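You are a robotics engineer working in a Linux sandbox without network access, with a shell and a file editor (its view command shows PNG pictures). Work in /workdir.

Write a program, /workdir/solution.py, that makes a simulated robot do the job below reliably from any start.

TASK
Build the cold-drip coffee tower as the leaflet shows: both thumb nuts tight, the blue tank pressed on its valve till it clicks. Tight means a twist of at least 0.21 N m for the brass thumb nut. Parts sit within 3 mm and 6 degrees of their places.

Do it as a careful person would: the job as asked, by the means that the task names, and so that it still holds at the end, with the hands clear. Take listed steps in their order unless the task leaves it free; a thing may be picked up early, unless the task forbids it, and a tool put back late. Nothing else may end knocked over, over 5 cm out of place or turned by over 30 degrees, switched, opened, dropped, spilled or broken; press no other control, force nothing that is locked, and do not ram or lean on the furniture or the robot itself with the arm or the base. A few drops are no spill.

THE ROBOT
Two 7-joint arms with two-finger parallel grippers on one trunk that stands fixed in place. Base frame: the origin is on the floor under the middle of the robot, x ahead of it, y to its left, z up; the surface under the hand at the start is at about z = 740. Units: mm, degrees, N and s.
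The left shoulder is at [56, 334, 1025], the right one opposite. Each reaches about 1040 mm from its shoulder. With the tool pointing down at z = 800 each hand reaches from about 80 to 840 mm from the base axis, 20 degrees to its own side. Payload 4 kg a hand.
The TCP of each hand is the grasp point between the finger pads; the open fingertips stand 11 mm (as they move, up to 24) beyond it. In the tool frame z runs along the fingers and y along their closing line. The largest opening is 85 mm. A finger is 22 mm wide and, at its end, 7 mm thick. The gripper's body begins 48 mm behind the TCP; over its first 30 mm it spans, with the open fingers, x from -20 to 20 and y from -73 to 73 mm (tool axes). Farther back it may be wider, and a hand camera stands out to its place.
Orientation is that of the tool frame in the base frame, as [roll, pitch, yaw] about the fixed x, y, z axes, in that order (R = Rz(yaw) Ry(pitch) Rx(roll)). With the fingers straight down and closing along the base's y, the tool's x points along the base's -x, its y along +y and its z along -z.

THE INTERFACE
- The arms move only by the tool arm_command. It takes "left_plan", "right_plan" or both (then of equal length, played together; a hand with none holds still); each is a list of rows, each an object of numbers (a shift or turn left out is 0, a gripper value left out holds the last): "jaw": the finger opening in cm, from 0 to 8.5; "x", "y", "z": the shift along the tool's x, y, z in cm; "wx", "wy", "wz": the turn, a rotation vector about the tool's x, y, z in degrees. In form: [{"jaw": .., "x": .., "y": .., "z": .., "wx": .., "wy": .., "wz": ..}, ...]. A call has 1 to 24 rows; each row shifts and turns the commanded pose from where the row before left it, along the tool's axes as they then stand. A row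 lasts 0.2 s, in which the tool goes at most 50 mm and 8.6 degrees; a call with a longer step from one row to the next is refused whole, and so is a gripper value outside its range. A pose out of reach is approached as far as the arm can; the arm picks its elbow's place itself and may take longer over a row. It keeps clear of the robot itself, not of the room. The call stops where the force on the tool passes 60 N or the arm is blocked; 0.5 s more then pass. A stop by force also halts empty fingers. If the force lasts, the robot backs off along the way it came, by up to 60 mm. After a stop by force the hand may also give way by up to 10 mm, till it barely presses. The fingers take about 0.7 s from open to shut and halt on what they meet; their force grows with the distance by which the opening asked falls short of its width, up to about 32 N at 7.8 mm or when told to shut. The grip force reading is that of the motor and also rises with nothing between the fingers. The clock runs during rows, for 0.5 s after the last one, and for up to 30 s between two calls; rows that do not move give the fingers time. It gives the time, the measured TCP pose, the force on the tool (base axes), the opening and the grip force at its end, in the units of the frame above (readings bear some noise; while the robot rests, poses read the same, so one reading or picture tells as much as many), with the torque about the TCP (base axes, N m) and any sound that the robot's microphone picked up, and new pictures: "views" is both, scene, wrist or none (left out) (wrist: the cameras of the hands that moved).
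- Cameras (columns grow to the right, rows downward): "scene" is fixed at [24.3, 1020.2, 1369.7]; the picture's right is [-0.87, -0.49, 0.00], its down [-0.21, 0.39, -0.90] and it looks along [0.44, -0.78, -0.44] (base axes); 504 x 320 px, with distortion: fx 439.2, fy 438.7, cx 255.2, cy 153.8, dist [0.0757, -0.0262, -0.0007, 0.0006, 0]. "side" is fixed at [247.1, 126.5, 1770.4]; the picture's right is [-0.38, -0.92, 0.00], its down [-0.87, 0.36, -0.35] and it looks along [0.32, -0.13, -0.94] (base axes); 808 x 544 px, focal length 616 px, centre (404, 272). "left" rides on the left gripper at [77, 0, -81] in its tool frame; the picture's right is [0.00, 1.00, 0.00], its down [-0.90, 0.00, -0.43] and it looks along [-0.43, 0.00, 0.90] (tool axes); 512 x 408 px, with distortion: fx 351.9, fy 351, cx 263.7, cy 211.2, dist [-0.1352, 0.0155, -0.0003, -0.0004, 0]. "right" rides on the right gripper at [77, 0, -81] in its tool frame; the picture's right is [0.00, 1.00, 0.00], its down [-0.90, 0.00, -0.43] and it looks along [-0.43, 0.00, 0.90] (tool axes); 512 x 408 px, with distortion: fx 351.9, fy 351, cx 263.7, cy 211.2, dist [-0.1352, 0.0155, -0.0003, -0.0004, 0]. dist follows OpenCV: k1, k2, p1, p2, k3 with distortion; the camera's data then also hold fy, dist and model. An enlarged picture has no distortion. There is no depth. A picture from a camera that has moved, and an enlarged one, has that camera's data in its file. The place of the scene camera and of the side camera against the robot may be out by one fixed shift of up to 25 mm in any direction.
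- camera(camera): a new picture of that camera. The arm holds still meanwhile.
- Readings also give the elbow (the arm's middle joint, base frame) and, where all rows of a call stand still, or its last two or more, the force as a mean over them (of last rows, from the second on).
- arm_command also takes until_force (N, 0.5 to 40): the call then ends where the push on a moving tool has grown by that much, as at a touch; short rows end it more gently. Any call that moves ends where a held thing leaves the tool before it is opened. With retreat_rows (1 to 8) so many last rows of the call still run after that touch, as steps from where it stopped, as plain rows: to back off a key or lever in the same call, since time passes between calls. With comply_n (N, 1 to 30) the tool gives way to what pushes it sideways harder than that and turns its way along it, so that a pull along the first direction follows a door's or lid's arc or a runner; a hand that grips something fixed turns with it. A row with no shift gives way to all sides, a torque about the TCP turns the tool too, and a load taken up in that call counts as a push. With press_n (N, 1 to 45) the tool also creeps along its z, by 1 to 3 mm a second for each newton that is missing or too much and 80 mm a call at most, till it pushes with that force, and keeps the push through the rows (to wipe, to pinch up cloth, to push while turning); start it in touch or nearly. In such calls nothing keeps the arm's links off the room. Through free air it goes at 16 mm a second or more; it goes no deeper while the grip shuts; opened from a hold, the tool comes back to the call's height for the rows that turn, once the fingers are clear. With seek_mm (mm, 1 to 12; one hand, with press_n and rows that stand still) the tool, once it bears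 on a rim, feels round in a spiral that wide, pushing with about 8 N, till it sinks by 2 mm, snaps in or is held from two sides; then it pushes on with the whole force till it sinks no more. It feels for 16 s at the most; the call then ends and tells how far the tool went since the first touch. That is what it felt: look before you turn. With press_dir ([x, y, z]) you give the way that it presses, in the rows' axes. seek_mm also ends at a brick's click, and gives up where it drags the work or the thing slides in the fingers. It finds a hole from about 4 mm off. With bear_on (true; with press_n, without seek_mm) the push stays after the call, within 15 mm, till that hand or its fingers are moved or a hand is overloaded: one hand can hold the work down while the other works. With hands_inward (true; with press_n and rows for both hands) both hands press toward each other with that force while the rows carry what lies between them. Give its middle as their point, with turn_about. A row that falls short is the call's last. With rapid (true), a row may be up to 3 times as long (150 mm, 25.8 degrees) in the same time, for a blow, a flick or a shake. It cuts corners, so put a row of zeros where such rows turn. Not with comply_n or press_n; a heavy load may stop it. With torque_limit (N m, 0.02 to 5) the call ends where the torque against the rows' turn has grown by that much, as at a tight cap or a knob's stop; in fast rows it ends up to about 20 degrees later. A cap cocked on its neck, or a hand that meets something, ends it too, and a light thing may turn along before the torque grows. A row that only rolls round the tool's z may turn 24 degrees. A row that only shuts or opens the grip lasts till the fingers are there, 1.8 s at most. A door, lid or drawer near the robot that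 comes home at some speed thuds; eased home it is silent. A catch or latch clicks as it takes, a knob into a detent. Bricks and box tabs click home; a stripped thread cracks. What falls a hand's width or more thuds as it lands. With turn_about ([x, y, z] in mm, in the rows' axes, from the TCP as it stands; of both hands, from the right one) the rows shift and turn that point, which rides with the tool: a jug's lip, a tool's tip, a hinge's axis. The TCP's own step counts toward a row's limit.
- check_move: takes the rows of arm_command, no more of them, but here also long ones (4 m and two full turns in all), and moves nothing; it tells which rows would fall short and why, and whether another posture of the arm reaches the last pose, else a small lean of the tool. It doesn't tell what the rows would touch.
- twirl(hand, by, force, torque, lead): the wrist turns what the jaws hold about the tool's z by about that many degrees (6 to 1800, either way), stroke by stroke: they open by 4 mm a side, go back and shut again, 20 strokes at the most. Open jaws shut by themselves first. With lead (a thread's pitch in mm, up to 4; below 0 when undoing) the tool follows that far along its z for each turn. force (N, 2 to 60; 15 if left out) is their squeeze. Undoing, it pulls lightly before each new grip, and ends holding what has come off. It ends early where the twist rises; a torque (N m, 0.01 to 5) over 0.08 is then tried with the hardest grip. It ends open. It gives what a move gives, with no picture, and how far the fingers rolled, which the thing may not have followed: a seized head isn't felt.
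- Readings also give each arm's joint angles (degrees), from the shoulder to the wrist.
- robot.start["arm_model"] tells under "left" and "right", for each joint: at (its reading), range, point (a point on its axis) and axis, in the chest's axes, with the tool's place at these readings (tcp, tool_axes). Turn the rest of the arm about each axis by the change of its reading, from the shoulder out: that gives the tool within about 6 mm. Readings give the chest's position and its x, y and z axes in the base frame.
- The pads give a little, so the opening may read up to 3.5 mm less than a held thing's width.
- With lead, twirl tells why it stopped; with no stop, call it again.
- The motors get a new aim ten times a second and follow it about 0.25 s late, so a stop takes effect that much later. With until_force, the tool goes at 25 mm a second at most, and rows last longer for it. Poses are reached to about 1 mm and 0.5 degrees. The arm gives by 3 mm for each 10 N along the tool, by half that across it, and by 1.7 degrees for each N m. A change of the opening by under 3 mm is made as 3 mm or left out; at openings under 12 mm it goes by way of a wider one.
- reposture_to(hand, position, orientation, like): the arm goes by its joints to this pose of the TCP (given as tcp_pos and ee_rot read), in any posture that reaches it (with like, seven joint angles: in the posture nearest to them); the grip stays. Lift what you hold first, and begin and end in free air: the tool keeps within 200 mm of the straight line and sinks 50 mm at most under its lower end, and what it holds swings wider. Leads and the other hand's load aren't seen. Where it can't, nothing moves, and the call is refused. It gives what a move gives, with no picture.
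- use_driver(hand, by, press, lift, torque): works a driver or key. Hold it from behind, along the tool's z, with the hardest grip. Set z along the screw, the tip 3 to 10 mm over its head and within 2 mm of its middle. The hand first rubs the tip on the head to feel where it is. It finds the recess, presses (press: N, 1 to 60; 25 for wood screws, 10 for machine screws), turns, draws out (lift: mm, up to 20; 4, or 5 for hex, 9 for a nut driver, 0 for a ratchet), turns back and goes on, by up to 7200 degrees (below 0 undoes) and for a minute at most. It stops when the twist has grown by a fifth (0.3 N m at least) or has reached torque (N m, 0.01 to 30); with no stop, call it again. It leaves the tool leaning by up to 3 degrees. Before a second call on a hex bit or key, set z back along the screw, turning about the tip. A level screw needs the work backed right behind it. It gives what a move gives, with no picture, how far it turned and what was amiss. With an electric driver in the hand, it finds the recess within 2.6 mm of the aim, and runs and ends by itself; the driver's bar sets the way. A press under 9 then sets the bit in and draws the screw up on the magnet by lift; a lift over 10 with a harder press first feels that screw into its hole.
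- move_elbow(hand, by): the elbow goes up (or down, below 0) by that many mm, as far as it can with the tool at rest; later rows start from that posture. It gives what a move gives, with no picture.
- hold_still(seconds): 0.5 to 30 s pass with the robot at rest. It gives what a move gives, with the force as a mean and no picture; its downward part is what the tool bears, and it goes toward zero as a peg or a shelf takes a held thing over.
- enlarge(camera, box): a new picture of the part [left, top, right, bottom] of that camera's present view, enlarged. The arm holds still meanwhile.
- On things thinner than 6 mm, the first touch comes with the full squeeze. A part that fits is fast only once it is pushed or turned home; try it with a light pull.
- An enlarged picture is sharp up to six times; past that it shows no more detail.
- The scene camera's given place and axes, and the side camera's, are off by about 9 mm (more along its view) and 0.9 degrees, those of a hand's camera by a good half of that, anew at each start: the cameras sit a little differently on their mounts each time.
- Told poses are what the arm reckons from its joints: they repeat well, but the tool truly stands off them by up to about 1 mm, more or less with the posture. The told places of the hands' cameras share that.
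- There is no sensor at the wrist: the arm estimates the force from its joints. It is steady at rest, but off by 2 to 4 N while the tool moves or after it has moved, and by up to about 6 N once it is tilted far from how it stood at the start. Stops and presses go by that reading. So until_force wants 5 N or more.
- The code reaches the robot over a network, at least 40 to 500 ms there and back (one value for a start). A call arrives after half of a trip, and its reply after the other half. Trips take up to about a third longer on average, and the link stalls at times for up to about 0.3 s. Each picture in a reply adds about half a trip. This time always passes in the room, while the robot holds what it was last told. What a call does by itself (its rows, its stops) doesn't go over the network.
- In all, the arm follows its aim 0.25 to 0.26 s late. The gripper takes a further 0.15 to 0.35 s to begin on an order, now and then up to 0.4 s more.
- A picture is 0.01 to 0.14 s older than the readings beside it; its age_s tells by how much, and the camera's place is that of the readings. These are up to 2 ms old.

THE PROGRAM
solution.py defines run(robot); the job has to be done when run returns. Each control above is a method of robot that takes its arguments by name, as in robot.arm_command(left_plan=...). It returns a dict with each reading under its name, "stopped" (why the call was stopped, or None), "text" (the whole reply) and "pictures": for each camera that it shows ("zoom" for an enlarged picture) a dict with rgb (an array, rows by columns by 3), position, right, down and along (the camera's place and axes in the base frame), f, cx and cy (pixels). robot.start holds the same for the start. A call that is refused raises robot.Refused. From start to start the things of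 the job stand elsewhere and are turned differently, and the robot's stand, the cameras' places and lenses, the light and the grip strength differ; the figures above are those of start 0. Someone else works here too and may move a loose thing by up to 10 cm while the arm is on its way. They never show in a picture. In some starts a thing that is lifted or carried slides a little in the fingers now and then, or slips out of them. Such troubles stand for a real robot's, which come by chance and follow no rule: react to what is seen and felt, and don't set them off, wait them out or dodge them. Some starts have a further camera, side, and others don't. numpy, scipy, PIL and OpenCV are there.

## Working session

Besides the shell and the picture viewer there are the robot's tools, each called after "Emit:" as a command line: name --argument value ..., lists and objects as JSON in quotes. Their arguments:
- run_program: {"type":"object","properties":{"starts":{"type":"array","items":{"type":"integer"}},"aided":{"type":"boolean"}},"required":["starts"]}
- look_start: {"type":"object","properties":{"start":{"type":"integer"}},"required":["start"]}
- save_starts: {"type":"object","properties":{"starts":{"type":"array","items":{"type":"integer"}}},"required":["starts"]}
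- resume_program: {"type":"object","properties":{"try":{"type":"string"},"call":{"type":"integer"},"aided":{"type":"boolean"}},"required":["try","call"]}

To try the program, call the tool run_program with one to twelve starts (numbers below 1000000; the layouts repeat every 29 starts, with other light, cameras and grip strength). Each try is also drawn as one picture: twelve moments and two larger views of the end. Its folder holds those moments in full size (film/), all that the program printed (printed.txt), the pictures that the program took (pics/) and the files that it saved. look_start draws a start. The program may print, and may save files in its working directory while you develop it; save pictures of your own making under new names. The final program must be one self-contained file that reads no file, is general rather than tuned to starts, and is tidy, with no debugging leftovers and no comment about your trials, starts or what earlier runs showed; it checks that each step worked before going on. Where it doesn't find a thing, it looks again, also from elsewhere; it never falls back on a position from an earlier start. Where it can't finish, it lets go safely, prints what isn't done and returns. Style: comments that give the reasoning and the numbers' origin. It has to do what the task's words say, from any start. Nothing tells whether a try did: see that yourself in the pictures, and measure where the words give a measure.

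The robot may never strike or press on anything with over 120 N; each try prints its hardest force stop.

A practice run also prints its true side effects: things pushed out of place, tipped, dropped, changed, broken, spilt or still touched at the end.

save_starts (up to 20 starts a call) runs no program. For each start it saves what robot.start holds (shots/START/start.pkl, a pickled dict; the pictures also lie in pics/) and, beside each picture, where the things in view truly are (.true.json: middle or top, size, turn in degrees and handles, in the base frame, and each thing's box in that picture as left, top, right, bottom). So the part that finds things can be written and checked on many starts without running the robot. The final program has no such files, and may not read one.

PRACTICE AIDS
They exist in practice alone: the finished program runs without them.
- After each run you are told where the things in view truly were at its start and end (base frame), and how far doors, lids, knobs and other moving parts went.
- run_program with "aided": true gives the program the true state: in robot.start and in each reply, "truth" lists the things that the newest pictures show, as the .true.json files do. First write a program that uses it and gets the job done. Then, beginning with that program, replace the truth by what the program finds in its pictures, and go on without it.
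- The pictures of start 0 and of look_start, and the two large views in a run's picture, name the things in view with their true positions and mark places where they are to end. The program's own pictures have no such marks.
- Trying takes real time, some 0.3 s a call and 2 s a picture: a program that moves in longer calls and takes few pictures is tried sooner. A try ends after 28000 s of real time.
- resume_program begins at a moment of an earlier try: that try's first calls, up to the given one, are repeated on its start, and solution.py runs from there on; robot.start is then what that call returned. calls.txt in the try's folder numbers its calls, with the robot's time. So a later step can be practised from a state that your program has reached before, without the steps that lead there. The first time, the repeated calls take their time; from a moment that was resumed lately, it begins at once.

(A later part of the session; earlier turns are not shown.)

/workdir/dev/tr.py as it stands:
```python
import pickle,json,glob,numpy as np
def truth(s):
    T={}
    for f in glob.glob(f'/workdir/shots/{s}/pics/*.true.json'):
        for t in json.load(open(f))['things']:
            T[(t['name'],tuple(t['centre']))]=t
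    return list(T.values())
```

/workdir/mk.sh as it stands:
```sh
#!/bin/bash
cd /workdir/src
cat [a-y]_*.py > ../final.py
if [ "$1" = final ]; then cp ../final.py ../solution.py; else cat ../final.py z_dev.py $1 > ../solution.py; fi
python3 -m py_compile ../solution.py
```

```bash
cd /workdir; sed -n 1,360p src/f_job.py
```

```text
# --------------------------------------------------------------------- job

# The leaflet's steps: part, what it sits in or on, and its place along the base.
STEPS = (("carafe", "base", 0), ("funnel", "carafe", 0), ("dark board", "base", 0),
         ("cup", "dark board", 0), ("filter", "cup", 0), ("spreader", "cup", 0),
         ("pale board", "base", 0), ("nut", "pale board", -POST), ("nut", "pale board", POST),
         ("valve", "pale board", 0), ("tank", "valve", 0), ("lid", "tank", 0))
FOUND = 0.5      # the least edge match of a thing that is there
DOWNWARD = 25.5  # the pitch at which the camera looks straight down
THREAD = 7.0     # a nut's way from the post's tip down onto the board
THREAD_PITCH = 1.2

# Places for each hand's downward pictures, y to its own side. The second round looks
# between the first, behind whatever the fingers and posts hid.
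ROUNDS = (((465, 400), (735, 400), (735, 130), (465, 130)),
          ((600, 0), (380, 265), (380, 530), (620, 530), (620, 265)))


class Job:
    def __init__(self, robot):
        readings = dict(robot.start)
        self.robot = robot
        self.arms = [Arm(robot, name, readings) for name in ("left", "right")]
        self.things = []  # all that stands on the table or in the tower
        self.tower = []   # the seated parts
        self.area = None  # half-planes round the things as first found: table for certain
        self.mishaps = []  # the arm and its pose, for each time that something went wrong

    def named(self, name):
        return next(thing for thing in self.things if thing.name == name)

    def loose(self, name):
        return next(thing for thing in self.others(*self.tower) if thing.name == name)

    @property
    def base(self):
        return self.named("base")

    def others(self, *things):
        return [thing for thing in self.things if thing not in things]

    # ------------------------------------------------------------- moving

    def rest_pose(self, arm):
        return np.array([420, 500 * arm.side, 1090, 15 * arm.side, 0], float)

    def travel(self, arm, goal, jaw=None):
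        """Goes to a pose, or to the nearest one above it that is safe to move in.

        The way curves round the shoulder, keeps the wrist from winding up, and is no
        higher than it has to be, so that a part that slips has little to fall.
        """
        for other in self.arms:
            if other is not arm and np.linalg.norm(other.place - self.rest_pose(other)[:3]) > 60:
                self.route(other, self.rest_pose(other))
        # The joints drift in long runs of rows, away from where the planner counts on them.
        joints, _, elbow, _ = posture(arm.side, arm.pose)
        if not arm.load and (np.linalg.norm(arm.reading("elbow") - elbow) > 110
                             or abs(arm.reading("joint angles") - joints).max() > 90):
            self.route(arm, self.rest_pose(arm))
            arm.reposture(self.rest_pose(arm))
        self.route(arm, goal, jaw)
        sag = posture(arm.side, arm.pose)[2][2] - arm.reading("elbow")[2]
        if sag > 60:
            arm.call("move_elbow", hand=arm.name, by=float(sag))

    def withdraw(self, arm):
        """Goes straight up till hand and load are clear of everything."""
        pose = arm.pose[None]
        points = arm_points(arm.side, pose, [arm.opening], arm.load_points())
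        rise = safe_height(points, pose, self.others(arm.load))[0] - pose[0, 2]
        stopped = rise > 4 and arm.shift(rise * UP, speed=12 if arm.load else 25)
        if stopped:
            raise Trouble(f"the {arm.name} arm stopped on its way up: {stopped}")

    def route(self, arm, goal, jaw=None):
        self.withdraw(arm)
        start, shoulder = arm.pose, np.array([58, 335 * arm.side])
        ends = [[np.linalg.norm(pose[:2] - shoulder), arm.bearing(pose), wrap(pose[3] - arm.bearing(pose)), pose[4]]
                for pose in (start, goal)]
        radius, bearing, twist, pitch = np.linspace(*ends, 40).T
        joints = posture(arm.side, np.c_[shoulder + radius[:, None] * heading(bearing)[:, :2],
                                         np.linspace(start[2], goal[2], 40), bearing + twist, pitch])[0]
        if joints[:, 5].min() < 12 or abs(joints[:, 4]).max() > 100:
            # A wrist that goes through straight flips over, so the hand travels upright.
            upright = np.array(ends) * [1, 1, 1, 0]
            radius, bearing, twist, pitch = np.vstack([
                np.linspace(ends[0], upright[0], 10), np.linspace(*upright, 20), np.linspace(upright[1], ends[1], 10)]).T
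        load = arm.load_points()
        things = self.others(arm.load)
        for _ in range(6):
            path = np.c_[shoulder + radius[:, None] * heading(bearing)[:, :2],
                         np.full(40, goal[2]), bearing + twist, pitch]
            points = arm_points(arm.side, path, (arm.opening, jaw or arm.opening), load)
            z = safe_height(points, path, things)
            z[0], z[-1] = max(z[0], start[2]), max(z[-1], goal[2])
            z = np.minimum(np.maximum.accumulate(z), np.maximum.accumulate(z[::-1])[::-1])
            run = np.append(0, np.cumsum(np.linalg.norm(np.diff(path[:, :2], axis=0), axis=1)))
            path[:, 2] = (z - abs(run - run[:, None])).max(1)  # no steeper than 45 degrees
            excess = posture(arm.side, path)[1] - MAX_STRETCH
            if excess.max() < 1:
                break
            radius -= 1.1 * np.maximum(excess, 0)
        stopped = arm.follow([np.r_[start[:3], path[0, 3:]], *path], speed=25 if load else 40, jaw=jaw)
        if stopped:
            raise Trouble(f"the {arm.name} arm stopped on its way: {stopped}")

    # ------------------------------------------------------------- looking

    def missing(self):
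        wanted = Counter(["base"] + [step[0] for step in STEPS])
        return list((wanted - Counter(thing.name for thing in self.things)).elements())

    def survey(self, hints=()):
        """Finds all that is not yet built in, afresh; hints are places where a lost part may be."""
        before, views = self.things, []
        for stations in ROUNDS:
            for arm in self.arms:
                for x, y in stations:
                    self.travel(arm, np.array([x, y * arm.side, 1080, 0, DOWNWARD]), jaw=85)
                    views.append(arm.look())
            things = [find_leaflet(views)]
            things += [self.base, *self.tower] if self.tower else find_things(views, ["base"], things)
            wanted = [step[0] for step in STEPS[len(self.tower):]]
            self.things = things + find_things(views, wanted + ["tube"], things)
            if not self.missing():
                break
        if all(arm.mount.any() for arm in self.arms):
            # From above, a part that has moved may look the same upside down.
            for part in self.others(*self.tower):
                if part.kind.profile and not any(
                        old.name == part.name and np.linalg.norm(old.place - part.place) < 15 for old in before):
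                    self.things.remove(part)
                    self.inspect(part.name, part.place)
            for name in self.missing():
                spots = [spot for spot in odd_spots(views, self.things, 12) if self.inset(spot[None]) > -70]
                any(self.inspect(name, place) for place in [*spots[:2], *hints, *spots[2:5]] if KINDS[name].profile)
        if self.missing():
            raise Trouble(f"the {' and the '.join(self.missing())} cannot be found")

    def inspect(self, name, place):
        """Looks closely, from three sides, for a round part in any position; True if it is there."""
        arm, views = self.arms[int(place[1] < 0)], []
        for twist in (-110, 0, 110):
            azimuth = arm.bearing(place) + twist
            self.travel(arm, np.r_[place + 105 * UP + 45 * heading(azimuth), azimuth, 0], jaw=85)
            view = arm.look(Thing(name, place, np.eye(3)).corners(), 35)
            views.append(view.hide([body for thing in self.others(*self.tower) if thing.kind.profile
                                    for body in thing.bodies()]))
        part, match = best_rest(views, name, place)
        if part.tilt < 6:
            height = part.place[2] - TABLE
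            part = standing(name, part.place, height=height * (height > 3))
        if match > FOUND:
            self.things.append(part)
        return match > FOUND

    def update(self, arm, thing, span, needed=True):
        """Corrects a thing's place from a look at it; returns its edge match."""
        view = arm.look(thing.edges(arm.to_world(arm.lens_place))[0], span + 3).hide(arm.held().bodies() if arm.load else [])
        if thing.kind.oblong or thing.fallen:
            found, match = fit([view], thing, SLIDE_TURN, [span, span, span / 2])
        else:
            found, match = fit([view], thing, SLIDE, [span, span])
        if match > FOUND:
            thing.place, thing.axes = found.place, found.axes
        elif needed:
            raise Trouble(f"the {thing.name} is not where it should be")
        return max(match, FOUND)

    def measure_posts(self, arm, azimuth):
        """Places the base by its two posts, with the hand turned as it will work there."""
        posts = [post_of(self.base, along) for along in (-POST, POST)]
        for post in posts:
            self.travel(arm, np.r_[post.place + 255 * UP - 25 * heading(azimuth), azimuth, 0], jaw=85)
            self.update(arm, post, 6)
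        line = posts[1].place - posts[0].place
        if abs(np.linalg.norm(line) - 2 * POST) > 1.5:
            raise Trouble("the posts are not seen clearly")
        self.base.place = posts[0].place + line / 2
        self.base.axes = spin(angle_about(heading(0), line, UP) * UP)

    def calibrate(self, arm):
        """Finds the camera's true mount from sights of one part from all sides.

        The told mount is some millimetres out, and the parts have 0.5 mm of play.
        """
        def handiness(thing):
            return (abs(np.linalg.norm(thing.place[:2] - [58, 335 * arm.side]) - 500)
                    + max(0, 260 - np.linalg.norm(thing.place - self.base.place)))

        for attempt in range(4):
            marks = [thing for thing in self.things if thing.name in ("funnel", "spreader", "cup", "tank", "lid")]
            mark, views = sorted(marks, key=handiness)[attempt // 2], []
            for twist, height, back, aside in CALIBRATION_POSES:
                azimuth = arm.bearing(mark.place) + twist
                place = mark.place + height * UP - back * heading(azimuth) + aside * heading(azimuth + 90)
                self.travel(arm, np.append(place, [azimuth, 0]), jaw=85)
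                views.append(arm.look(mark.corners(), 16))
            if solve_mount(arm, mark, views):
                return
            self.survey()
        raise Trouble(f"the {arm.name} camera could not be calibrated")

    # ------------------------------------------------------------ planning

    def wariness(self, arm, place, azimuths):
        """A cost that keeps a hand from repeating a move that went wrong."""
        return sum(5.0 * (abs(wrap(azimuths - pose[3])) < 20) for who, pose in self.mishaps
                   if who is arm and np.linalg.norm(pose[:2] - place[:2]) < 40)

    def rate(self, thing, ignored, touched=(), askew=0.0):
        ratings = {arm: rate_grips(arm.side, thing, self.others(*ignored), touched, askew) for arm in self.arms}
        return {arm: (azimuths, costs + self.wariness(arm, thing.place, azimuths))
                for arm, (azimuths, costs) in ratings.items()}

    def rate_picks(self, part):
        """A board that no hand can take square, being too far off, is taken askew."""
        for askew in (0, 12, 22):
            ratings = self.rate(part, [part], self.under(part), askew)
            if not part.kind.oblong or any(np.isfinite(costs).any() for _, costs in ratings.values()):
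                break
        return ratings

    def under(self, part):
        return [thing for thing in self.others(part) if part.corners()[:, 2].min() > TABLE + 3 and thing.overlaps(part)]

    def inset(self, points):
        """How far sets of points stay inside the area that is known to be table."""
        return -(points[..., :2] @ self.area[:, :2].T + self.area[:, 2]).max((-1, -2))

    def free_spots(self, part, keep_off=()):
        """Places on the table with room for a part, and a score that favours near and roomy ones."""
        spots = grid(spaced(340, 800, 20), spaced(-600, 600, 20), spaced(0, 150, 30) if part.kind.oblong else [0])
        rim = standing(part.name, (0, 0)).footing()
        points = rim @ spin(spots[:, 2:] * UP).transpose(0, 2, 1) + (spots * [1, 1, 0])[:, None]
        gaps = np.minimum(60, self.inset(points) + 14)
        for thing in [*self.others(part), *keep_off]:
            inside = np.linalg.norm(spots[:, :2] - thing.place[:2], axis=1) < 50
            gaps = np.minimum(gaps, np.where(inside, 0, next(thing.gaps(points))[0].min(1)))
        score = np.linalg.norm(spots[:, :2] - part.place[:2], axis=1) / 15 - gaps
        return spots[gaps > 14], score[gaps > 14]

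    def plan_relay(self, part, starts, onward=None, keep_off=()):
        """A move to a free spot; with onward, to one from which that move can be made."""
        spots, score = self.free_spots(part, keep_off)
        for ratings, lean in ((starts, 90), onward or (starts, 90)):
            cheapest = np.full(len(spots), np.inf)
            for arm, (_, costs) in ratings.items():
                for pitch in PITCHES[np.isfinite(costs.min(1)) & (PITCHES <= lean)]:
                    poses = np.c_[spots[:, :2], np.full(len(spots), TABLE + 120), arm.bearing(spots), np.full(len(spots), pitch)]
                    cheapest = np.minimum(cheapest, strain(arm.side, poses))
            score += 20 * cheapest
        best = Move(np.inf)
        for x, y, yaw in spread_out(spots, score, 14):
            spot = standing(part.name, (x, y), yaw)
            there = self.rate(spot, [part])
            move = best_move(starts, there, spot)
            if onward:
                move.cost += best_move(there, onward[0], None, onward[1]).cost
            best = min(best, move, key=lambda m: m.cost)
        return best

    def plan_lay(self, arm, part, tilt, pitch):
        """The best spot and azimuth for laying a fallen part down at that tilt with that pitch."""
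        spots, score = self.free_spots(part)
        score += abs(np.linalg.norm(spots[:, :2] - [58, 335 * arm.side], axis=1) - 480) / 8
        goals = [lying(part.name, spot, azimuth, tilt) for spot in spread_out(spots, score, 8) for azimuth in range(0, 360, 30)]
        costs = np.array([np.linalg.norm(goal.place - part.place) / 100 for goal in goals])
        # There has to be room for the start of the next swing too.
        for needed in [pitch] + [SWING[-2] if tilt > 0 else SWING[0]] * bool(tilt):
            poses = np.array([grip_pose(goal, goal.yaw, needed) for goal in goals]).reshape(-1, 5)
            costs += rate_poses(arm.side, poses, [part.width, open_width(part)], self.others(part))
        return min(zip(costs, goals), key=lambda option: option[0], default=(np.inf, part))

    def plan_turn(self, part):
        """The move that brings a fallen part nearest to upright.

        The closing line lies across the part, so its tilt changes as much as the hand's
        pitch. If it lies badly for that, it is first laid down in a better place.
        """
        foot, on_end = -part.axes[:, 2], part.tilt > 170
        turns = np.arange(0, 360, 15) if on_end else np.array([0, 180])
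        azimuths, pitches = grid(angle_about(heading(0), foot * [1, 1, 0], UP) + turns, SWING).T
        signs = np.sign(pitches if on_end else heading(azimuths) @ foot)
        picks = {arm: self.wariness(arm, part.middle, azimuths) + rate_poses(
            arm.side, grip_pose(part, azimuths, pitches), [part.width, open_width(part)],
            self.others(part), self.under(part)) for arm in self.arms}
        moves = [Move(np.inf)]
        for tilt in (0, *part.kind.rests):
            ends = pitches + signs * (tilt - part.tilt)
            for arm, costs in picks.items():
                costs = np.where((ends > SWING[0] - 2) & (ends < SWING[-1] + 2), costs, np.inf)
                for i in np.argsort(costs + abs(ends) / 12)[:min(3, np.isfinite(costs).sum())]:
                    cost, goal = self.plan_lay(arm, part, signs[i] * tilt, ends[i])
                    moves.append(Move(costs[i] + cost, arm, pitches[i], azimuths[i], goal.yaw, goal))
            if any(np.isfinite(move.cost) for move in moves):
                break
        return min(moves, key=lambda move: move.cost)

    def plan(self, part, seat, holder):
        """The next move of a part: into its seat, or to a spot from where that is possible."""
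        if part.fallen:
            return self.plan_turn(part)
        starts, ends = self.rate_picks(part), self.rate(seat, [part], [holder])
        move = best_move(starts, ends, seat, part.kind.lean)
        if move.cost > 12:
            relay = self.plan_relay(part, starts, (ends, part.kind.lean))
            if relay.cost + 3 < move.cost:
                move = relay
        return move

    # ------------------------------------------------------ pick and place

    def approach(self, part, move):
        """Brings the open fingers down round a part, after a look from above."""
        arm, turn = move.arm, move.azimuth - part.yaw
        self.travel(arm, grip_pose(part, move.azimuth, np.clip(move.pitch, 0, 44)),
                    jaw=open_width(part, skew(part, move.azimuth)))
        self.update(arm, part, 6)
        pose = grip_pose(part, part.yaw + turn, move.pitch)
        self.travel(arm, pose)
        if arm.move_to(pose, speed=10, until_force=12):
            raise Trouble(f"the hand met something on its way down to the {part.name}")

    def shut(self, arm, part):
        arm.set_jaw(0)
        if abs(arm.opening - part.width + 1) > 3.5:  # the pads give by about 1 mm
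            raise Trouble(f"the fingers shut to {arm.opening} mm on the {part.name}")

    def pick(self, part, move):
        arm, turn = move.arm, move.azimuth - part.yaw
        self.approach(part, move)
        self.update(arm, part, 3, needed=not part.fallen)  # the fingers may hide most of a fallen part
        arm.settle(grip_pose(part, part.yaw + turn, move.pitch))
        self.shut(arm, part)
        swing = skew(part, arm.pose[3])
        part.axes = spin(swing * UP) @ part.axes
        # On the table its height is known, which pins its place in the hand better than
        # its size in the picture does. The difference serves for the sights in the air.
        arm.match = self.update(arm, part, 3 + abs(swing) / 2, needed=not part.fallen)
        arm.load, arm.clicked = part, False
        arm.note_hold(part)
        free = fit([arm.look(part.corners(), 8)], part, np.eye(6)[:3], [0.5] * 3)[0]
        arm.bias = (free.place - part.place) @ arm.axes
        self.withdraw(arm)

    def check_hold(self, arm):
        """Measures how the load lies in the fingers; it may have slid or swung."""
        held, (x, y, z) = arm.held(), arm.axes.T
        twists = np.block([[np.array([x, z, 0 * y, y, 0 * y]), np.array([0 * y, 0 * y, y, 0 * y, z])]])
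        view = arm.look(held.corners(), 10)
        found, match = fit([view], held, SLIDE, [1, 1])
        if match > 0.7 * arm.match and np.linalg.norm(found.place - held.place) < 0.7 and not held.kind.oblong:
            return
        held.place = held.place + arm.axes @ arm.bias
        for spans in ([1, 1, 1], [6, 8, 10], [12, 18, 25]):
            found = fit([view], held, twists[:3], spans)[0]
```

```bash
cd /workdir; sed -n 360,700p src/f_job.py
```

```text
            found = fit([view], held, twists[:3], spans)[0]
            count = 5 if held.kind.oblong else 4
            found, match = fit([view], found, twists[:count], [0.5] * count)
            if match > 0.8 * arm.match:
                break
        if match > 0.6 * arm.match:
            arm.note_hold(replace(found, place=found.place - arm.axes @ arm.bias))
        elif not held.fallen:
            raise Trouble(f"the {held.name} is not seen clearly in the fingers")

    def pose_for(self, arm, goal, azimuth):
        """The pose at which the load is at the goal, tilted as the goal is."""
        place, axes = arm.hold
        pitch = np.arctan2(axes[0, 2], -axes[2, 2]) + np.arctan2(-heading(azimuth) @ goal.axes[:, 2], goal.axes[2, 2])
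        pose = np.array([0, 0, 0, azimuth, wrap(np.degrees(pitch))])
        pose[3] -= skew(goal, Thing(goal.name, place, tool_axes(pose) @ axes).yaw)
        pose[:3] = goal.place - tool_axes(pose) @ place
        return pose

    def lower(self, arm, pose, lead):
        """Lowers the load till it bears; returns how far it then is above the pose."""
        force = 7  # the least that the arm's force estimate can tell from its own friction
        for _ in range(4):
            before = arm.place[2]
            stopped = arm.shift((pose[2] - 6 - before) * UP, speed=2.5, until_force=force)
            short = arm.place[2] - pose[2]
            if short < 2 or "blocked" in str(stopped) or (before - arm.place[2] < 1 and (short > lead - 3 or force > 7)):
                break
            if short < lead - 3:  # in its guide but sticking
                force = 13
        if not arm.holding:
            raise Trouble(f"the {arm.load.name} left the fingers")
        return short

    def hover(self, arm, goal, azimuth, lead):
        """Brings the load just over its goal; returns the pose that puts it there."""
        self.travel(arm, moved(self.pose_for(arm, goal, azimuth), (lead + 8) * UP))
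        self.check_hold(arm)
        pose = self.pose_for(arm, goal, azimuth)
        arm.move_to(np.r_[pose[:2], arm.place[2], pose[3:]])
        if arm.move_to(moved(pose, (lead + 8) * UP), speed=10, until_force=12):
            raise Trouble(f"the {goal.name} met something on its way down")
        arm.settle(moved(pose, (lead + 4) * UP))
        return pose

    def let_go(self, arm):
        part, arm.load = arm.load, None
        arm.set_jaw(part.width + (4 if part.width < 14 else 12))  # little room round the filter in its cup
        self.withdraw(arm)

    def relay(self, part, move):
        """Carries a part to another place on the table."""
        arm = move.arm
        self.pick(part, move)
        lead = 14 * part.fallen  # after a swing, the pads' corners may touch first
        pose = self.hover(arm, move.goal, move.end_azimuth, lead)
        if not -4 < self.lower(arm, pose, lead) < 4 + lead:
            raise Trouble(f"the {part.name} did not meet the table")
        part.place, part.axes = move.goal.place, move.goal.axes
        self.let_go(arm)
        if part.fallen:
            self.things.remove(part)
            if not self.inspect(part.name, np.append(part.middle[:2], TABLE)):
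                self.survey()

    def put_back(self, arm, azimuth):
        """Takes the load back to where it was picked, the one place known to be free."""
        self.withdraw(arm)
        pose = self.pose_for(arm, arm.load, azimuth)
        self.travel(arm, moved(pose, 25 * UP))
        arm.move_to(np.r_[pose[:2], arm.place[2], pose[3:]])
        arm.move_to(moved(pose, 25 * UP), speed=10, until_force=12)
        self.lower(arm, pose, 20)
        self.let_go(arm)

    @contextmanager
    def recovering(self, part, move):
        """After trouble with a move, empties the hand and finds out how things stand."""
        try:
            yield
        except Trouble as trouble:
            print(f"Looking again: {trouble}.")
            arm = move.arm
            self.mishaps.append((arm, arm.pose))
            if arm.holding:
                with suppress(Trouble):
                    self.put_back(arm, move.azimuth)
            if arm.holding:
                raise
            self.things, arm.load = self.things if part in self.tower else self.others(part), None
            arm.set_jaw(min(85, arm.opening + 6))
            self.withdraw(arm)
            self.survey([move.goal.place] if move.goal else [])

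    # ------------------------------------------------------------ assembly

    def seat_on(self, name, holder, along):
        return standing(name, holder.to_world([along, 0, 0]), holder.yaw, KINDS[name].seat)

    def insert(self, move, holder, along):
        """Puts the load into its seat, judged by the depth at which it bears."""
        arm, part = move.arm, move.arm.load
        kind = part.kind
        for attempt in range(2):
            if not kind.oblong:
                # Held back a little, the load leaves the camera a view of its seat.
                pose = self.pose_for(arm, self.seat_on(part.name, holder, along), move.end_azimuth)
                self.travel(arm, moved(pose, (kind.lead + 50) * UP - 35 * heading(pose[3])))
                self.update(arm, holder, 7)
            seat = self.seat_on(part.name, holder, along)
            pose = self.hover(arm, seat, move.end_azimuth, kind.lead)
            short = self.lower(arm, pose, kind.lead)
            if short > 3:
                arm.seek()
                short = self.lower(arm, pose, kind.lead)
            if abs(short) < 3:
                break
            self.withdraw(arm)
        else:
            raise Trouble(f"the {part.name} does not go into its seat")
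        if part.name == "nut":
            self.tighten(arm)
            part.place = seat.place - THREAD * UP
            self.tower.append(part)
            self.let_go(arm)
            return
        part.place, part.axes = seat.place, seat.axes
        self.let_go(arm)
        self.update(arm, part, 3)
        if not part.is_at(seat):
            raise Trouble(f"the {part.name} is not in its seat")
        if part.name == "tank":
            self.press_home(arm, part)
        self.tower.append(part)

    def press_home(self, arm, tank):
        """Presses the tank down by its rim till it clicks.

        That takes over 20 N, at which it would slide in a grip. Opened to 48 mm, the
        fingertips' low edges bear on two opposite points of the rim, so the push is straight.
        """
        pose = arm.pose
        x, _, z = tool_axes(pose).T
        pose[:3] = tank.to_world(UP * tank.kind.top) + 11 * (pose[4] > 2) * x - tip_length(48) * z
        for force, depth in ((32, 26), (40, 30), (40, 34)):  # most of the depth is the arm's give
            if not arm.clicked:
                arm.move_to(np.r_[pose[:2], arm.place[2], pose[3:]], jaw=48)
                arm.settle(moved(pose, 4 * UP))
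                arm.shift(-depth * UP, speed=1.5, until_force=force)
                # Leaving the rim counts as losing a held thing, which stops the first rise.
                if arm.shift((depth + 10) * UP, speed=8):
                    arm.shift(15 * UP)
        if not arm.clicked:
            raise Trouble("the tank does not click")

    def tighten(self, arm):
        """Runs a nut down its thread till the wrist feels well over the 0.21 N m asked for.

        Left to itself, twirl winds the wrist to its limit and the elbow swings far
        enough to drag the tower. So each stroke starts from the same turn of the hand.
        """
        top, turns = arm.pose, 0.0

        def stroke(by, torque):
            nonlocal turns
            if arm.opening > arm.load.width + 3:
                depth = np.clip(turns * THREAD_PITCH, 0, THREAD)
                arm.move_to(np.r_[top[:2], top[2] - depth, arm.bearing(top) + by / 2, 0])
            reply = arm.call("twirl", hand=arm.name, by=by, force=15, torque=torque, lead=np.copysign(THREAD_PITCH, by))
            turns += np.copysign(reply["fingers rolled"], by) / 360
            if arm.opening < arm.load.width - 5:
                raise Trouble("the nut is not between the fingers")
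            return "torque asked for" in str(reply["stopped"])

        # The fingers need about six turns. If they roll on and on, they are too weak for 0.3 N m.
        if any(stroke(140, 0.3 if turns < 7.5 else 0.25) for _ in range(26)) and turns > 4.5:
            stroke(20, 0.4)  # a margin for the wrist's own friction, up to 0.1 N m
            return
        for _ in range(int(turns * 360 / 140) + 3):
            stroke(-140, 1)
        arm.set_jaw(0)
        raise Trouble("the nut does not run down its thread")

    def install(self, name, holder_name, along):
        count = len(self.tower)
        for _ in range(14):
            part, holder = self.loose(name), self.named(holder_name)
            seat = self.seat_on(name, holder, along)
            if part.is_at(seat) and name not in ("nut", "tank"):
                self.tower.append(part)
                return
            move = self.plan(part, seat, holder)
            if not np.isfinite(move.cost):
                raise Trouble(f"no hand can bring the {name} to its place")
            with self.recovering(part, move):
                if move.goal is not seat:
                    self.relay(part, move)
                    continue
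                if part.kind.oblong:  # a board in the hand hides the posts
                    self.measure_posts(move.arm, move.end_azimuth)
                self.pick(part, move)
                self.insert(move, holder, along)
            if len(self.tower) > count:
                return
        raise Trouble(f"the {name} could not be put in place")

    # ----------------------------------------------------- the base's place

    def stretches(self, base):
        """How far the nearer arm has to stretch for upright work on each post and between them."""
        spots = base.to_world([[x, 0, 260] for x in (-POST, 0, POST)])
        return np.min([posture(arm.side, np.c_[spots, np.zeros((3, 2))])[1] for arm in self.arms], 0)

    def plan_drag(self):
        """The drag that does most for the reach: its move, the post, its stages and the parts in its way."""
        def excess(base):
            return np.maximum(self.stretches(base) - MAX_STRETCH + 18, 0).sum()

        base, options = self.base, []
        for along, pull, swing in grid([-POST, POST], spaced(0, 150, 15), spaced(-42, 42, 6)):
            stages = barrow_stages(base, np.sign(along), pull, swing)
            if excess(stages[-1]) < 0.8 * excess(base) and self.inset(stages[-1].place[None]) > 0:
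                swept = np.vstack([stage.footing() for stage in stages[1:]])
                gaps = {thing: next(thing.gaps(swept))[0].min() for thing in self.others(base)}
                blockers = [thing for thing, gap in gaps.items() if gap < 12]
                if not {"tube", "leaflet"} & {thing.name for thing in blockers}:
                    cost = 5 * excess(stages[-1]) + pull + 2 * abs(swing) + 80 * len(blockers)
                    options.append((cost, along, stages, blockers))
        for _, along, stages, blockers in sorted(options, key=lambda option: option[0])[:40]:
            posts, moves = [post_of(stage, along) for stage in stages], [Move(np.inf)]
            for arm in self.arms:
                azimuths, costs = rate_grips(arm.side, posts[0], self.things)
                costs += rate_grips(arm.side, posts[-1], [*self.others(base), stages[-1]])[1]
                i, j = np.unravel_index(costs.argmin(), costs.shape)
                moves.append(Move(costs[i, j], arm, PITCHES[i], azimuths[j]))
            move = min(moves, key=lambda m: m.cost)
            if move.arm:
                return move, posts, stages, blockers
        raise Trouble("the base is too far off to build on, and cannot be drawn nearer")

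    def drag_base(self, move, posts, goal):
        """Draws the base along by one post.

        Dragged flat at that height it would tip over. With 7 mm of lift, of which the
        arm's give takes about 4, the hand bears that end and the far edge trails.
        """
        arm = move.arm
        path = [grip_pose(post, move.azimuth + wrap(post.yaw - posts[0].yaw), move.pitch) for post in posts]
        self.approach(posts[0], move)
        self.shut(arm, posts[0])
        path = np.array(path) - path[0] + arm.pose
        if arm.follow([path[0], *moved(path, 7 * UP), path[-1]], speed=4):
            raise Trouble("the base does not slide")
        self.base.place, self.base.axes = goal.place, goal.axes
        arm.set_jaw(open_width(posts[0]))
        self.withdraw(arm)
        self.survey()

    def bring_base_in_reach(self):
        """The nuts need an upright hand, which reaches less far than a leaning one."""
        for _ in range(12):
            if self.stretches(self.base).max() < MAX_STRETCH - 5:
                return
            move, posts, stages, blockers = self.plan_drag()
            if blockers:
                move = self.plan_relay(blockers[0], self.rate_picks(blockers[0]), keep_off=stages)
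                if move.arm is None:
                    raise Trouble(f"there is no room to put the {blockers[0].name} out of the base's way")
            with self.recovering(blockers[0] if blockers else None, move):
                if blockers:
                    self.relay(blockers[0], move)
                else:
                    self.drag_base(move, posts, stages[-1])
        raise Trouble("the base could not be drawn into reach")

    # ------------------------------------------------------- the whole job

    def prepare(self):
        for arm in self.arms:
            arm.shift(max(0, 1130 - arm.place[2]) * UP)
            arm.move_to(np.r_[400, 400 * arm.side, 1130, arm.pose[3:]])
        for arm in self.arms:
            arm.reposture(self.rest_pose(arm))
        self.survey()
        if self.area is None:
            self.area = ConvexHull(np.vstack([t.footing()[:, :2] for t in self.things if t.name != "leaflet"])).equations
        if not all(arm.mount.any() for arm in self.arms):
            for arm in self.arms:
                self.calibrate(arm)
            self.survey()  # now to about 2 mm

    def clear_hands(self):
        """Sets down what a hand still holds, straight below it, and takes both hands away."""
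        for arm in self.arms:
            with suppress(Trouble):
                if arm.holding:
                    arm.shift((TABLE - 6 - arm.held().corners()[:, 2].min()) * UP, speed=4, until_force=8)
                    self.let_go(arm)
            arm.load = None
            with suppress(Trouble):
                self.route(arm, self.rest_pose(arm))

    def build(self):
        """Starts afresh from the step it had reached, a few times, if it cannot go on."""
        for _ in range(4):
            try:
                self.prepare()
                if not self.tower:
                    self.bring_base_in_reach()
                for step in STEPS[len(self.tower):]:
                    self.install(*step)
                return
            except Trouble as trouble:
                print(f"Starting afresh: {trouble}.")
            finally:
                self.clear_hands()


def run(robot):
    job = Job(robot)
    job.build()
    left = [step[0] for step in STEPS[len(job.tower):]]
    print(f"Not done: {', '.join(left)}." if left else "The tower stands, with both nuts tight and the tank clicked home.")
```

```bash
cd /workdir; cat src/z_dev.py dev/x_drop.py dev/lg.sh dev/rec.py dev/sim.py
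```

```text
# ---- development hooks
import os, pickle, builtins, inspect, time as _time
_LOG = open('log.txt', 'w') if os.path.exists('.link') else None
np.set_printoptions(precision=2, suppress=True, linewidth=220)
def log(*a): builtins.print(*a, file=_LOG, flush=True)
def print(*a): log(f"  !! #{_state['n']}", *a); builtins.print(str(a[0])[:110])
REC = dict(fits=[], survey=[]); TRUTH = {}; _state = dict(n=0, match=0)
def _short(n): return {'dark shelf board': 'dark board', 'pale shelf board': 'pale board'}.get(n, n.split()[-1])
def _note(r):
    seen = {}
    for t in r.get('truth', []): seen.setdefault(_short(t['name']), []).append(t)
    for n, ts in seen.items():
        if n == 'nut' and len(ts) < 2:
            old = TRUTH.get(n, [])
            if len(old) == 2: old.sort(key=lambda o: np.linalg.norm(np.array(o['centre']) - ts[0]['centre'])); old[0] = ts[0]
            elif not old or np.linalg.norm(np.array(old[0]['centre']) - ts[0]['centre']) > 20: TRUTH[n] = old + ts
        else: TRUTH[n] = ts
class Spy:
    def __init__(s, robot): s._r = robot; s.start = robot.start; s.Refused = robot.Refused; _note(robot.start)
    def __getattr__(s, name):
        def f(**k):
            r = getattr(s._r, name)(**k); _state['n'] += 1; _note(r)
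            if 'time' in r: _state['t'] = r['time']
            extra = [l for l in r['text'].split('\n') if l and not l.startswith(('stops so far', 'left_', 'right_', 'time', 'chest', 'left joints', 'right joints'))]
            extra = [l for l in extra if not l.startswith('hardest press')]
            if name == 'move_elbow': extra.append(f"by {k['by']:.0f}")
            if name not in ('enlarge', 'camera') and (extra or r['stopped']):
                h = k.get('hand') or ('left' if 'left_plan' in k else 'right')
                log(f"      #{_state['n']} {name} {[e.replace('the force on the tool changed by as much as was asked', 'touch').split(';')[0] for e in extra]} F", r.get(h + '_contact_force'), r.get(h + '_moment'), r.get(h + '_tcp_pos'), r.get(h + '_width'), r.get(h + '_joint angles') if name == 'twirl' else '')
            return r
        return f
def _err(thing):
    if thing.name == 'post' and 'base' in TRUTH:
        t = TRUTH['base'][0]; ts = [dict(t, centre=np.array(t['centre']) + x * heading(t['yaw'])) for x in (-70, 70)]
    else: ts = TRUTH.get(thing.name, [])
    if not ts: return None, None
    c = thing.to_world(UP * thing.kind.top / 2)
    t = min(ts, key=lambda t: np.linalg.norm(t['centre'] - c))
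    return c - t['centre'], t
def _true(thing):
    e, t = _err(thing)
    return '' if t is None else f"err {e.round(1)} tilt {t['tilt']}" + (f" dyaw {wrap(2 * (thing.yaw - t['yaw'])) / 2:.1f}" if thing.kind.oblong else '')
def _pack(v): return dict(n=_state['n'], jpg=cv2.imencode('.jpg', v.rgb, [cv2.IMWRITE_JPEG_QUALITY, 97])[1], f=v.focal, c=v.centre, place=v.told_place, axes=v.told_axes, mount=v.arm.mount.copy(), clear=cv2.imencode('.png', v.clear.astype(np.uint8))[1], hand=v.arm.name)
_fit = fit
def fit(views, thing, twists, spans, *a, **k):
    found, match = _fit(views, thing, twists, spans, *a, **k); self = views[0]
    if len(views) > 1 or a or k: return found, match
    fr = inspect.currentframe(); who = []
    while fr.f_back and len(who) < 5:
        fr = fr.f_back
        if fr.f_code.co_name != 'g': who.append(fr.f_code.co_name)
    if 'examine' not in who and 'best_rest' not in who and ('solve_mount' not in who or spans[0] == 1):
        ang = Rotation.from_matrix(found.axes @ thing.axes.T).as_rotvec(degrees=True)
        if who[0] not in ('solve_mount', 'check_hold', 'pick') and 'solve_mount' not in who: log(f"    #{_state['n']} fit {thing.name} {who[1] if who[0] == 'update' else who[0]} m={match:.2f} d={(found.place - thing.place).round(1)}" + (f" a={ang[2]:.2f}" if thing.kind.oblong else '') + f" {_true(found)}")
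        _state['match'] = match
        REC['fits'].append(dict(_pack(self), who=who, name=thing.name, guess=(thing.place, thing.axes), found=(found.place, found.axes), match=match, twists=twists, spans=spans,
            tool=(self.arm.place, self.arm.axes), opening=self.arm.opening, truth=pickle.loads(pickle.dumps(TRUTH.get(thing.name if thing.name != 'post' else 'base')))))
    return found, match
def _wrap(cls, name, after=None, before=None):
    f = getattr(cls, name)
    def g(self, *a, **k):
        if before: before(self, *a, **k)
        r = f(self, *a, **k)
        if after: after(self, r, *a, **k)
        return r
    setattr(cls, name, g)
_wrap(Job, 'install', before=lambda s, *a: log(f"== #{_state['n']} t={_state.get('t')} install", a))
_wrap(Job, 'plan', after=lambda s, m, part, seat, *a: m.arm and log(f"  plan {part.name} at {part.place[:2].round()} {m.arm.name} pitch {m.pitch} az {m.azimuth:.0f}->{m.end_azimuth:.0f} cost {m.cost:.1f}", '' if m.goal is seat else f'RELAY {m.goal.place[:2].round()} tilt {part.tilt:.0f}->{m.goal.tilt:.0f}'))
_wrap(Job, 'lower', after=lambda s, r, arm, pose, lead: log(f"  #{_state['n']} lower short {r:.1f} lateral {(arm.place[:2] - pose[:2]).round(1)} F {arm.reading('contact_force')}"))
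def _route(s, r, arm, goal, jaw=None):
    j = np.array(arm.reading('joint angles')); d = j - posture(arm.side, arm.pose)[0]; e = arm.pose - goal; e[3] = wrap(e[3])
    if abs(e[[0, 1, 3, 4]]).max() > 4 or abs(d[[4, 5, 6]]).max() > 35: log(f"    #{_state['n']} route {arm.name} miss {e.round()} joints {j.round()} off {d.round()}")
_wrap(Job, 'route', after=_route)
_wrap(Arm, 'settle', after=lambda s, r, pose: (np.hypot(*(s.place - pose[:3])[:2]) > 0.3) and log(f"    #{_state['n']} settle left {s.place - pose[:3]}"))
_wrap(Arm, 'seek', before=lambda s: _state.update(p=s.place), after=lambda s, r: log('  seek moved', s.place - _state['p'], s.readings['text'].split(chr(10))[0][:200], s.readings['stopped']))
_wrap(Arm, 'reposture', before=lambda s, pose: log(f"    #{_state['n']} reposture {s.name} elbow off", (s.reading('elbow') - posture(s.side, s.pose)[2]).round()))
def _h0(s, arm): _state['hold'] = arm.hold
def _h1(s, r, arm):
    p, a = _state.pop('hold'); log(f"    #{_state['n']} hold {arm.load.name} m={_state['match']:.2f}/{arm.match:.2f} d={(arm.hold[0] - p).round(1)} a={Rotation.from_matrix(arm.hold[1] @ a.T).as_rotvec(degrees=True).round(1)} {_true(arm.held())}")
_wrap(Job, 'check_hold', before=_h0, after=_h1)
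_wrap(Job, 'plan_drag', after=lambda s, r: log('  drag', s.base.place.round(), round(s.base.yaw), '->', r[2][-1].place.round(), round(r[2][-1].yaw), r[0].arm.name, r[0].pitch, round(r[0].azimuth), [t.name for t in r[3]]))
_wrap(Job, 'drag_base', after=lambda s, r, *a: log('  dragged to', s.base.place.round(), round(s.base.yaw)))
def _look(s, v, points=None, margin=0):
    if points is None: REC['survey'].append(dict(_pack(v), truth=pickle.loads(pickle.dumps(TRUTH))))
_wrap(Arm, 'look', after=_look)
def _surv(s, r, *a):
    es = [(t.name, np.linalg.norm(_err(t)[0]).round(1)) for t in s.others(*s.tower) if t.name != 'leaflet' and _err(t)[1]]
    log(f"  survey #{_state['n']} worst", sorted(es, key=lambda e: -e[1])[:2], 'tube', [t.place[:2].round() for t in s.things if t.name == 'tube']); REC.setdefault('truth', pickle.loads(pickle.dumps(TRUTH)))
    REC.setdefault('maps', []).append((_state['n'], [(t.name, t.place, t.axes) for t in s.things]))
def _odd(): return {k: [(t['centre'], t['tilt']) for t in v if t['tilt'] > 3 or 3 < t['foot_top_z'][0] - TABLE < 70] for k, v in TRUTH.items() if k != 'carafe' or v[0]['centre'][2] != 792 if any(t['tilt'] > 3 or 3 < t['foot_top_z'][0] - TABLE < 70 for t in v)}
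_sv = Job.survey
def survey(self, *a):
    try: _sv(self, *a)
    finally:
        if _odd(): log('  TRUTH odd', _odd())
Job.survey = survey
_wrap(Job, 'survey', after=_surv)
_br = best_rest
def best_rest(views, name, place):
    t, m = _br(views, name, place); log(f"  #{_state['n']} inspect {name} at {place.round()} m={m:.2f} tilt {t.tilt:.0f} low {t.corners()[:, 2].min() - TABLE:.1f} {_true(t)}")
    REC.setdefault('inspect', []).append(dict(n=_state['n'], name=name, place=place, views=[_pack(v) for v in views], truth=_err(t)[1])); return t, m
_sm = solve_mount
def solve_mount(arm, mark, views):
    ok = _sm(arm, mark, views)
    d = np.array([_fit([v], mark, np.eye(6)[:3], [1, 1, 1])[0].place - mark.place for v in views])
    log(f"  mount {arm.name} {ok} on {mark.name} {arm.mount} rms {np.sqrt((d ** 2).mean(0))} {_true(mark)}"); return ok
_run = run
def run(robot):
    try: _run(Spy(robot))
    except Exception:
        import traceback; log('\n'.join(l for l in traceback.format_exc().split('\n') if not l.startswith('    ') and ' in g' not in l)[-700:]); builtins.print(traceback.format_exc().strip().split('\n')[-1][:200])
    log('end', _state['n'], _state['t'], {k: [(t['centre'], t['tilt']) for t in v] for k, v in TRUTH.items() if any(t['tilt'] > 2 for t in v)}); pickle.dump(REC, open('rec.pkl', 'wb'))
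# lets parts fall on their way, to try the recovery
_rng = np.random.default_rng(); _dropped = Counter(); _state['fuse'] = None
DROPS = dict(carafe=1, funnel=1, cup=1, filter=1, spreader=1, nut=2, valve=1, tank=1, lid=1, **{'dark board': 1, 'pale board': 1})
_note_hold = Arm.note_hold
def note_hold(self, thing):
    _note_hold(self, thing)
    if inspect.currentframe().f_back.f_code.co_name == 'pick':
        _state['fuse'] = None
        if _dropped[thing.name] < DROPS.get(thing.name, 0) and not thing.fallen: _state['fuse'] = int(_rng.integers(3, 20))
Arm.note_hold = note_hold
_play = Arm.play
def play(self, frames, jaw=None, **o):
    if _state['fuse'] is None or not self.load: return _play(self, frames, jaw, **o)
    if o or jaw is not None: _state['fuse'] = None; return _play(self, frames, jaw, **o)
    k = _state['fuse']
    if k >= len(frames) - 2: _state['fuse'] = max(0, k - len(frames)); return _play(self, frames, jaw, **o)
    rows = []
    for (p, a), (q, b) in zip(frames[:k + 4], frames[1:k + 4]):
        rows.append(dict(zip(("x", "y", "z", "wx", "wy", "wz"), map(float, [*((q - p) @ a / 10), *Rotation.from_matrix(a.T @ b).as_rotvec(degrees=True)]))))
    rows[k]['jaw'] = (self.opening + 5) / 10
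    _state['fuse'] = None; _dropped[self.load.name] += 1
    self.call('arm_command', **{f'{self.name}_plan': rows[:24]}); h = self.held(); self.robot.hold_still(seconds=1); self.set_jaw(max(0, self.load.width - 12))
    log(f"== DROP {h.name} #{_state['n']} row {k} at {(h.place - TABLE * UP).round()}")
    return 'the held thing left the tool'
Arm.play = play
#!/bin/bash
# short digest of the logs of a run
for d in /workdir/runs/$1*; do echo "#### $(basename $d)"; grep -E "!!|dragged|inspect|== DROP|TRUTH|tilt [1-9][0-9]+->|Error|^end|False|leant|seek moved|blocked" $d/log.txt | grep -v "!!.*The tower stands" | sed 's/the [a-z]* arm stopped on its way\( up\)\?: stopped in row [0-9]* ([a-z ]*): the held thing left the tool.*/SLIP/; s/Looking again: //; s/ arm_command//; s/ F \[[^]]*\] \[[^]]*\]//; s/ time: .*//; s/\.0\b//g; s/  */ /g' | uniq -f2 | cut -c1-${2:-150}; done
import pickle,sys,glob,types,numpy as np,cv2
sys.path.insert(0,'/workdir')
import importlib, final as S
np.set_printoptions(precision=2,suppress=True,linewidth=220)
def load(run): return pickle.load(open(glob.glob(f'/workdir/runs/{run}/rec.pkl')[0],'rb'))
def view(r,mount=None):
    v=S.View.__new__(S.View); v.rgb=cv2.imdecode(r['jpg'],1); v.focal=r['f']; v.centre=r['c']; v.told_place=r['place']; v.told_axes=r['axes']; v.fields={}
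    v.clear=cv2.imdecode(r['clear'],0).astype(np.float32); v.arm=types.SimpleNamespace(mount=r.get('mount',np.zeros(6)) if mount is None else mount,name=r['hand']); return v
def draw(v,things,text=''):
    im=(v.rgb*(0.6+0.4*v.clear[...,None])).astype(np.uint8)[...,::-1].copy()
    for t in things:
        for u in v.project(t.edges(v.eye)[0]):
            if abs(u).max()<3000: cv2.circle(im,tuple((u*8).round().astype(int)),8,(0,255,0),-1,cv2.LINE_AA,3)
    cv2.putText(im,text,(4,18),0,0.55,(0,0,255),2); return im
def sheet(ims,cols=4,scale=1,out='/workdir/pics/a.png'):
    ims=ims+[0*ims[0]]*(-len(ims)%cols)
    cv2.imwrite(out,cv2.resize(np.vstack([np.hstack(ims[i:i+cols]) for i in range(0,len(ims),cols)]),None,fx=scale,fy=scale,interpolation=cv2.INTER_AREA))
if __name__=='__main__':
    ims=[]
    for a in sys.argv[1:]:
        run,ns=a.split(':'); R=load(run)
        for n in ns.split(','):
            r=[r for r in R['fits'] if r['n']==int(n)][-1]
            ims.append(draw(view(r),[S.Thing(r['name'],*r['found'])],f"{run} #{n} {r['match']:.2f}"))
    sheet(ims,4,0.9)
"""offline planner test"""
from rec import *
from tr import truth
import time
short=lambda n:{'dark shelf board':'dark board','pale shelf board':'pale board'}.get(n,n.split()[-1])
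TUBE={1:(554,-438),10:(456,-374),12:(445,-333),13:(495,-328),14:(506,-378),15:(503,-428),16:(457,-324),2:(453,-328),4:(506,-375),6:(451,-333),8:(497,-367),9:(443,-325),0:(447,-330),3:(550,-276),5:(548,-471),11:(499,-426),7:(447,-429)}
LEAF={1:(915,-104,-4),10:(797,-14,-4),12:(803,-3,-2),13:(868,-12,-4),14:(860,-116,2),15:(857,-15,4),16:(744,-39,2),2:(806,-120,4),4:(846,-5,10),6:(816,-55,-6),8:(841,33,-6),9:(815,84,-6),0:(818,57,2),3:(918,155,2),5:(906,-214,4),11:(825,29,-4),7:(830,-76,-2)}
class A:
    def __init__(s,side): s.side=side; s.name='LR'[side<0]; s.load=None
    bearing=S.Arm.bearing
def layout(s):
    T=[]
    for t in truth(s):
        n=short(t['name'])
        if n in S.KINDS and n!='leaflet' and not any(o.name==n and np.linalg.norm((o.place-t['centre'])[:2])<5 for o in T): T.append(S.standing(n,t['centre'],t['yaw'] if S.KINDS[n].oblong else 0))
    if s in TUBE: T+=[S.standing('tube',TUBE[s]),S.standing('leaflet',LEAF[s][:2],LEAF[s][2])]
    return T
def job(T):
    j=S.Job.__new__(S.Job); j.arms=[A(1),A(-1)]; j.things=T; j.tower=[]; j.mishaps=[]
    j.area=S.ConvexHull(np.vstack([t.footing()[:,:2] for t in T if t.name!='leaflet'])).equations
    return j
def simulate(T):
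    j=job(T); out=[]
    try:
        for _ in range(10):
            if j.stretches(j.base).max()<722: break
            m,po,st,bl=j.plan_drag(); m.goal=st[-1]
            if bl:
                m=j.plan_relay(bl[0],j.rate_picks(bl[0]),keep_off=st)
                if m.arm is None: raise S.Trouble('no room '+bl[0].name)
                bl[0].place,bl[0].axes=m.goal.place,m.goal.axes; out.append('clear:'+bl[0].name)
            else:
                out.append(f'slide{(m.goal.place-j.base.place)[:2].round()}/{m.goal.yaw-j.base.yaw:.0f} {m.arm.name}p{m.pitch} c{m.cost:.0f}'); j.base.place,j.base.axes=m.goal.place,m.goal.axes
        for n,h,al in S.STEPS:
            for _ in range(5):
                part,holder=j.loose(n),j.named(h); seat=j.seat_on(n,holder,al); m=j.plan(part,seat,holder)
                if not m.arm: raise S.Trouble('no move '+n)
                sk=S.skew(part,m.azimuth)
                if m.goal is not seat or m.cost>12 or abs(sk)>1: out.append(f"{n}:{m.arm.name}p{m.pitch}c{m.cost:.0f}"+('R' if m.goal is not seat else '')+(f'sk{sk:.0f}' if abs(sk)>1 else ''))
                part.place,part.axes=m.goal.place,m.goal.axes
                if m.goal is seat: j.tower.append(part); break
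            else: raise S.Trouble('loop '+n)
    except S.Trouble as t: out.append('FAIL '+str(t))
    return ' '.join(out)
def one(s):
    t=time.time(); return f'{s} {simulate(layout(s))} [{time.time()-t:.0f}s]'
if __name__=='__main__':
    from multiprocessing import get_context
    with get_context('spawn').Pool(2) as p:
        for o in p.imap(one,range(20)): print(o)
```

```bash
cd /workdir; ./mk.sh
```

```text
(no output)
```

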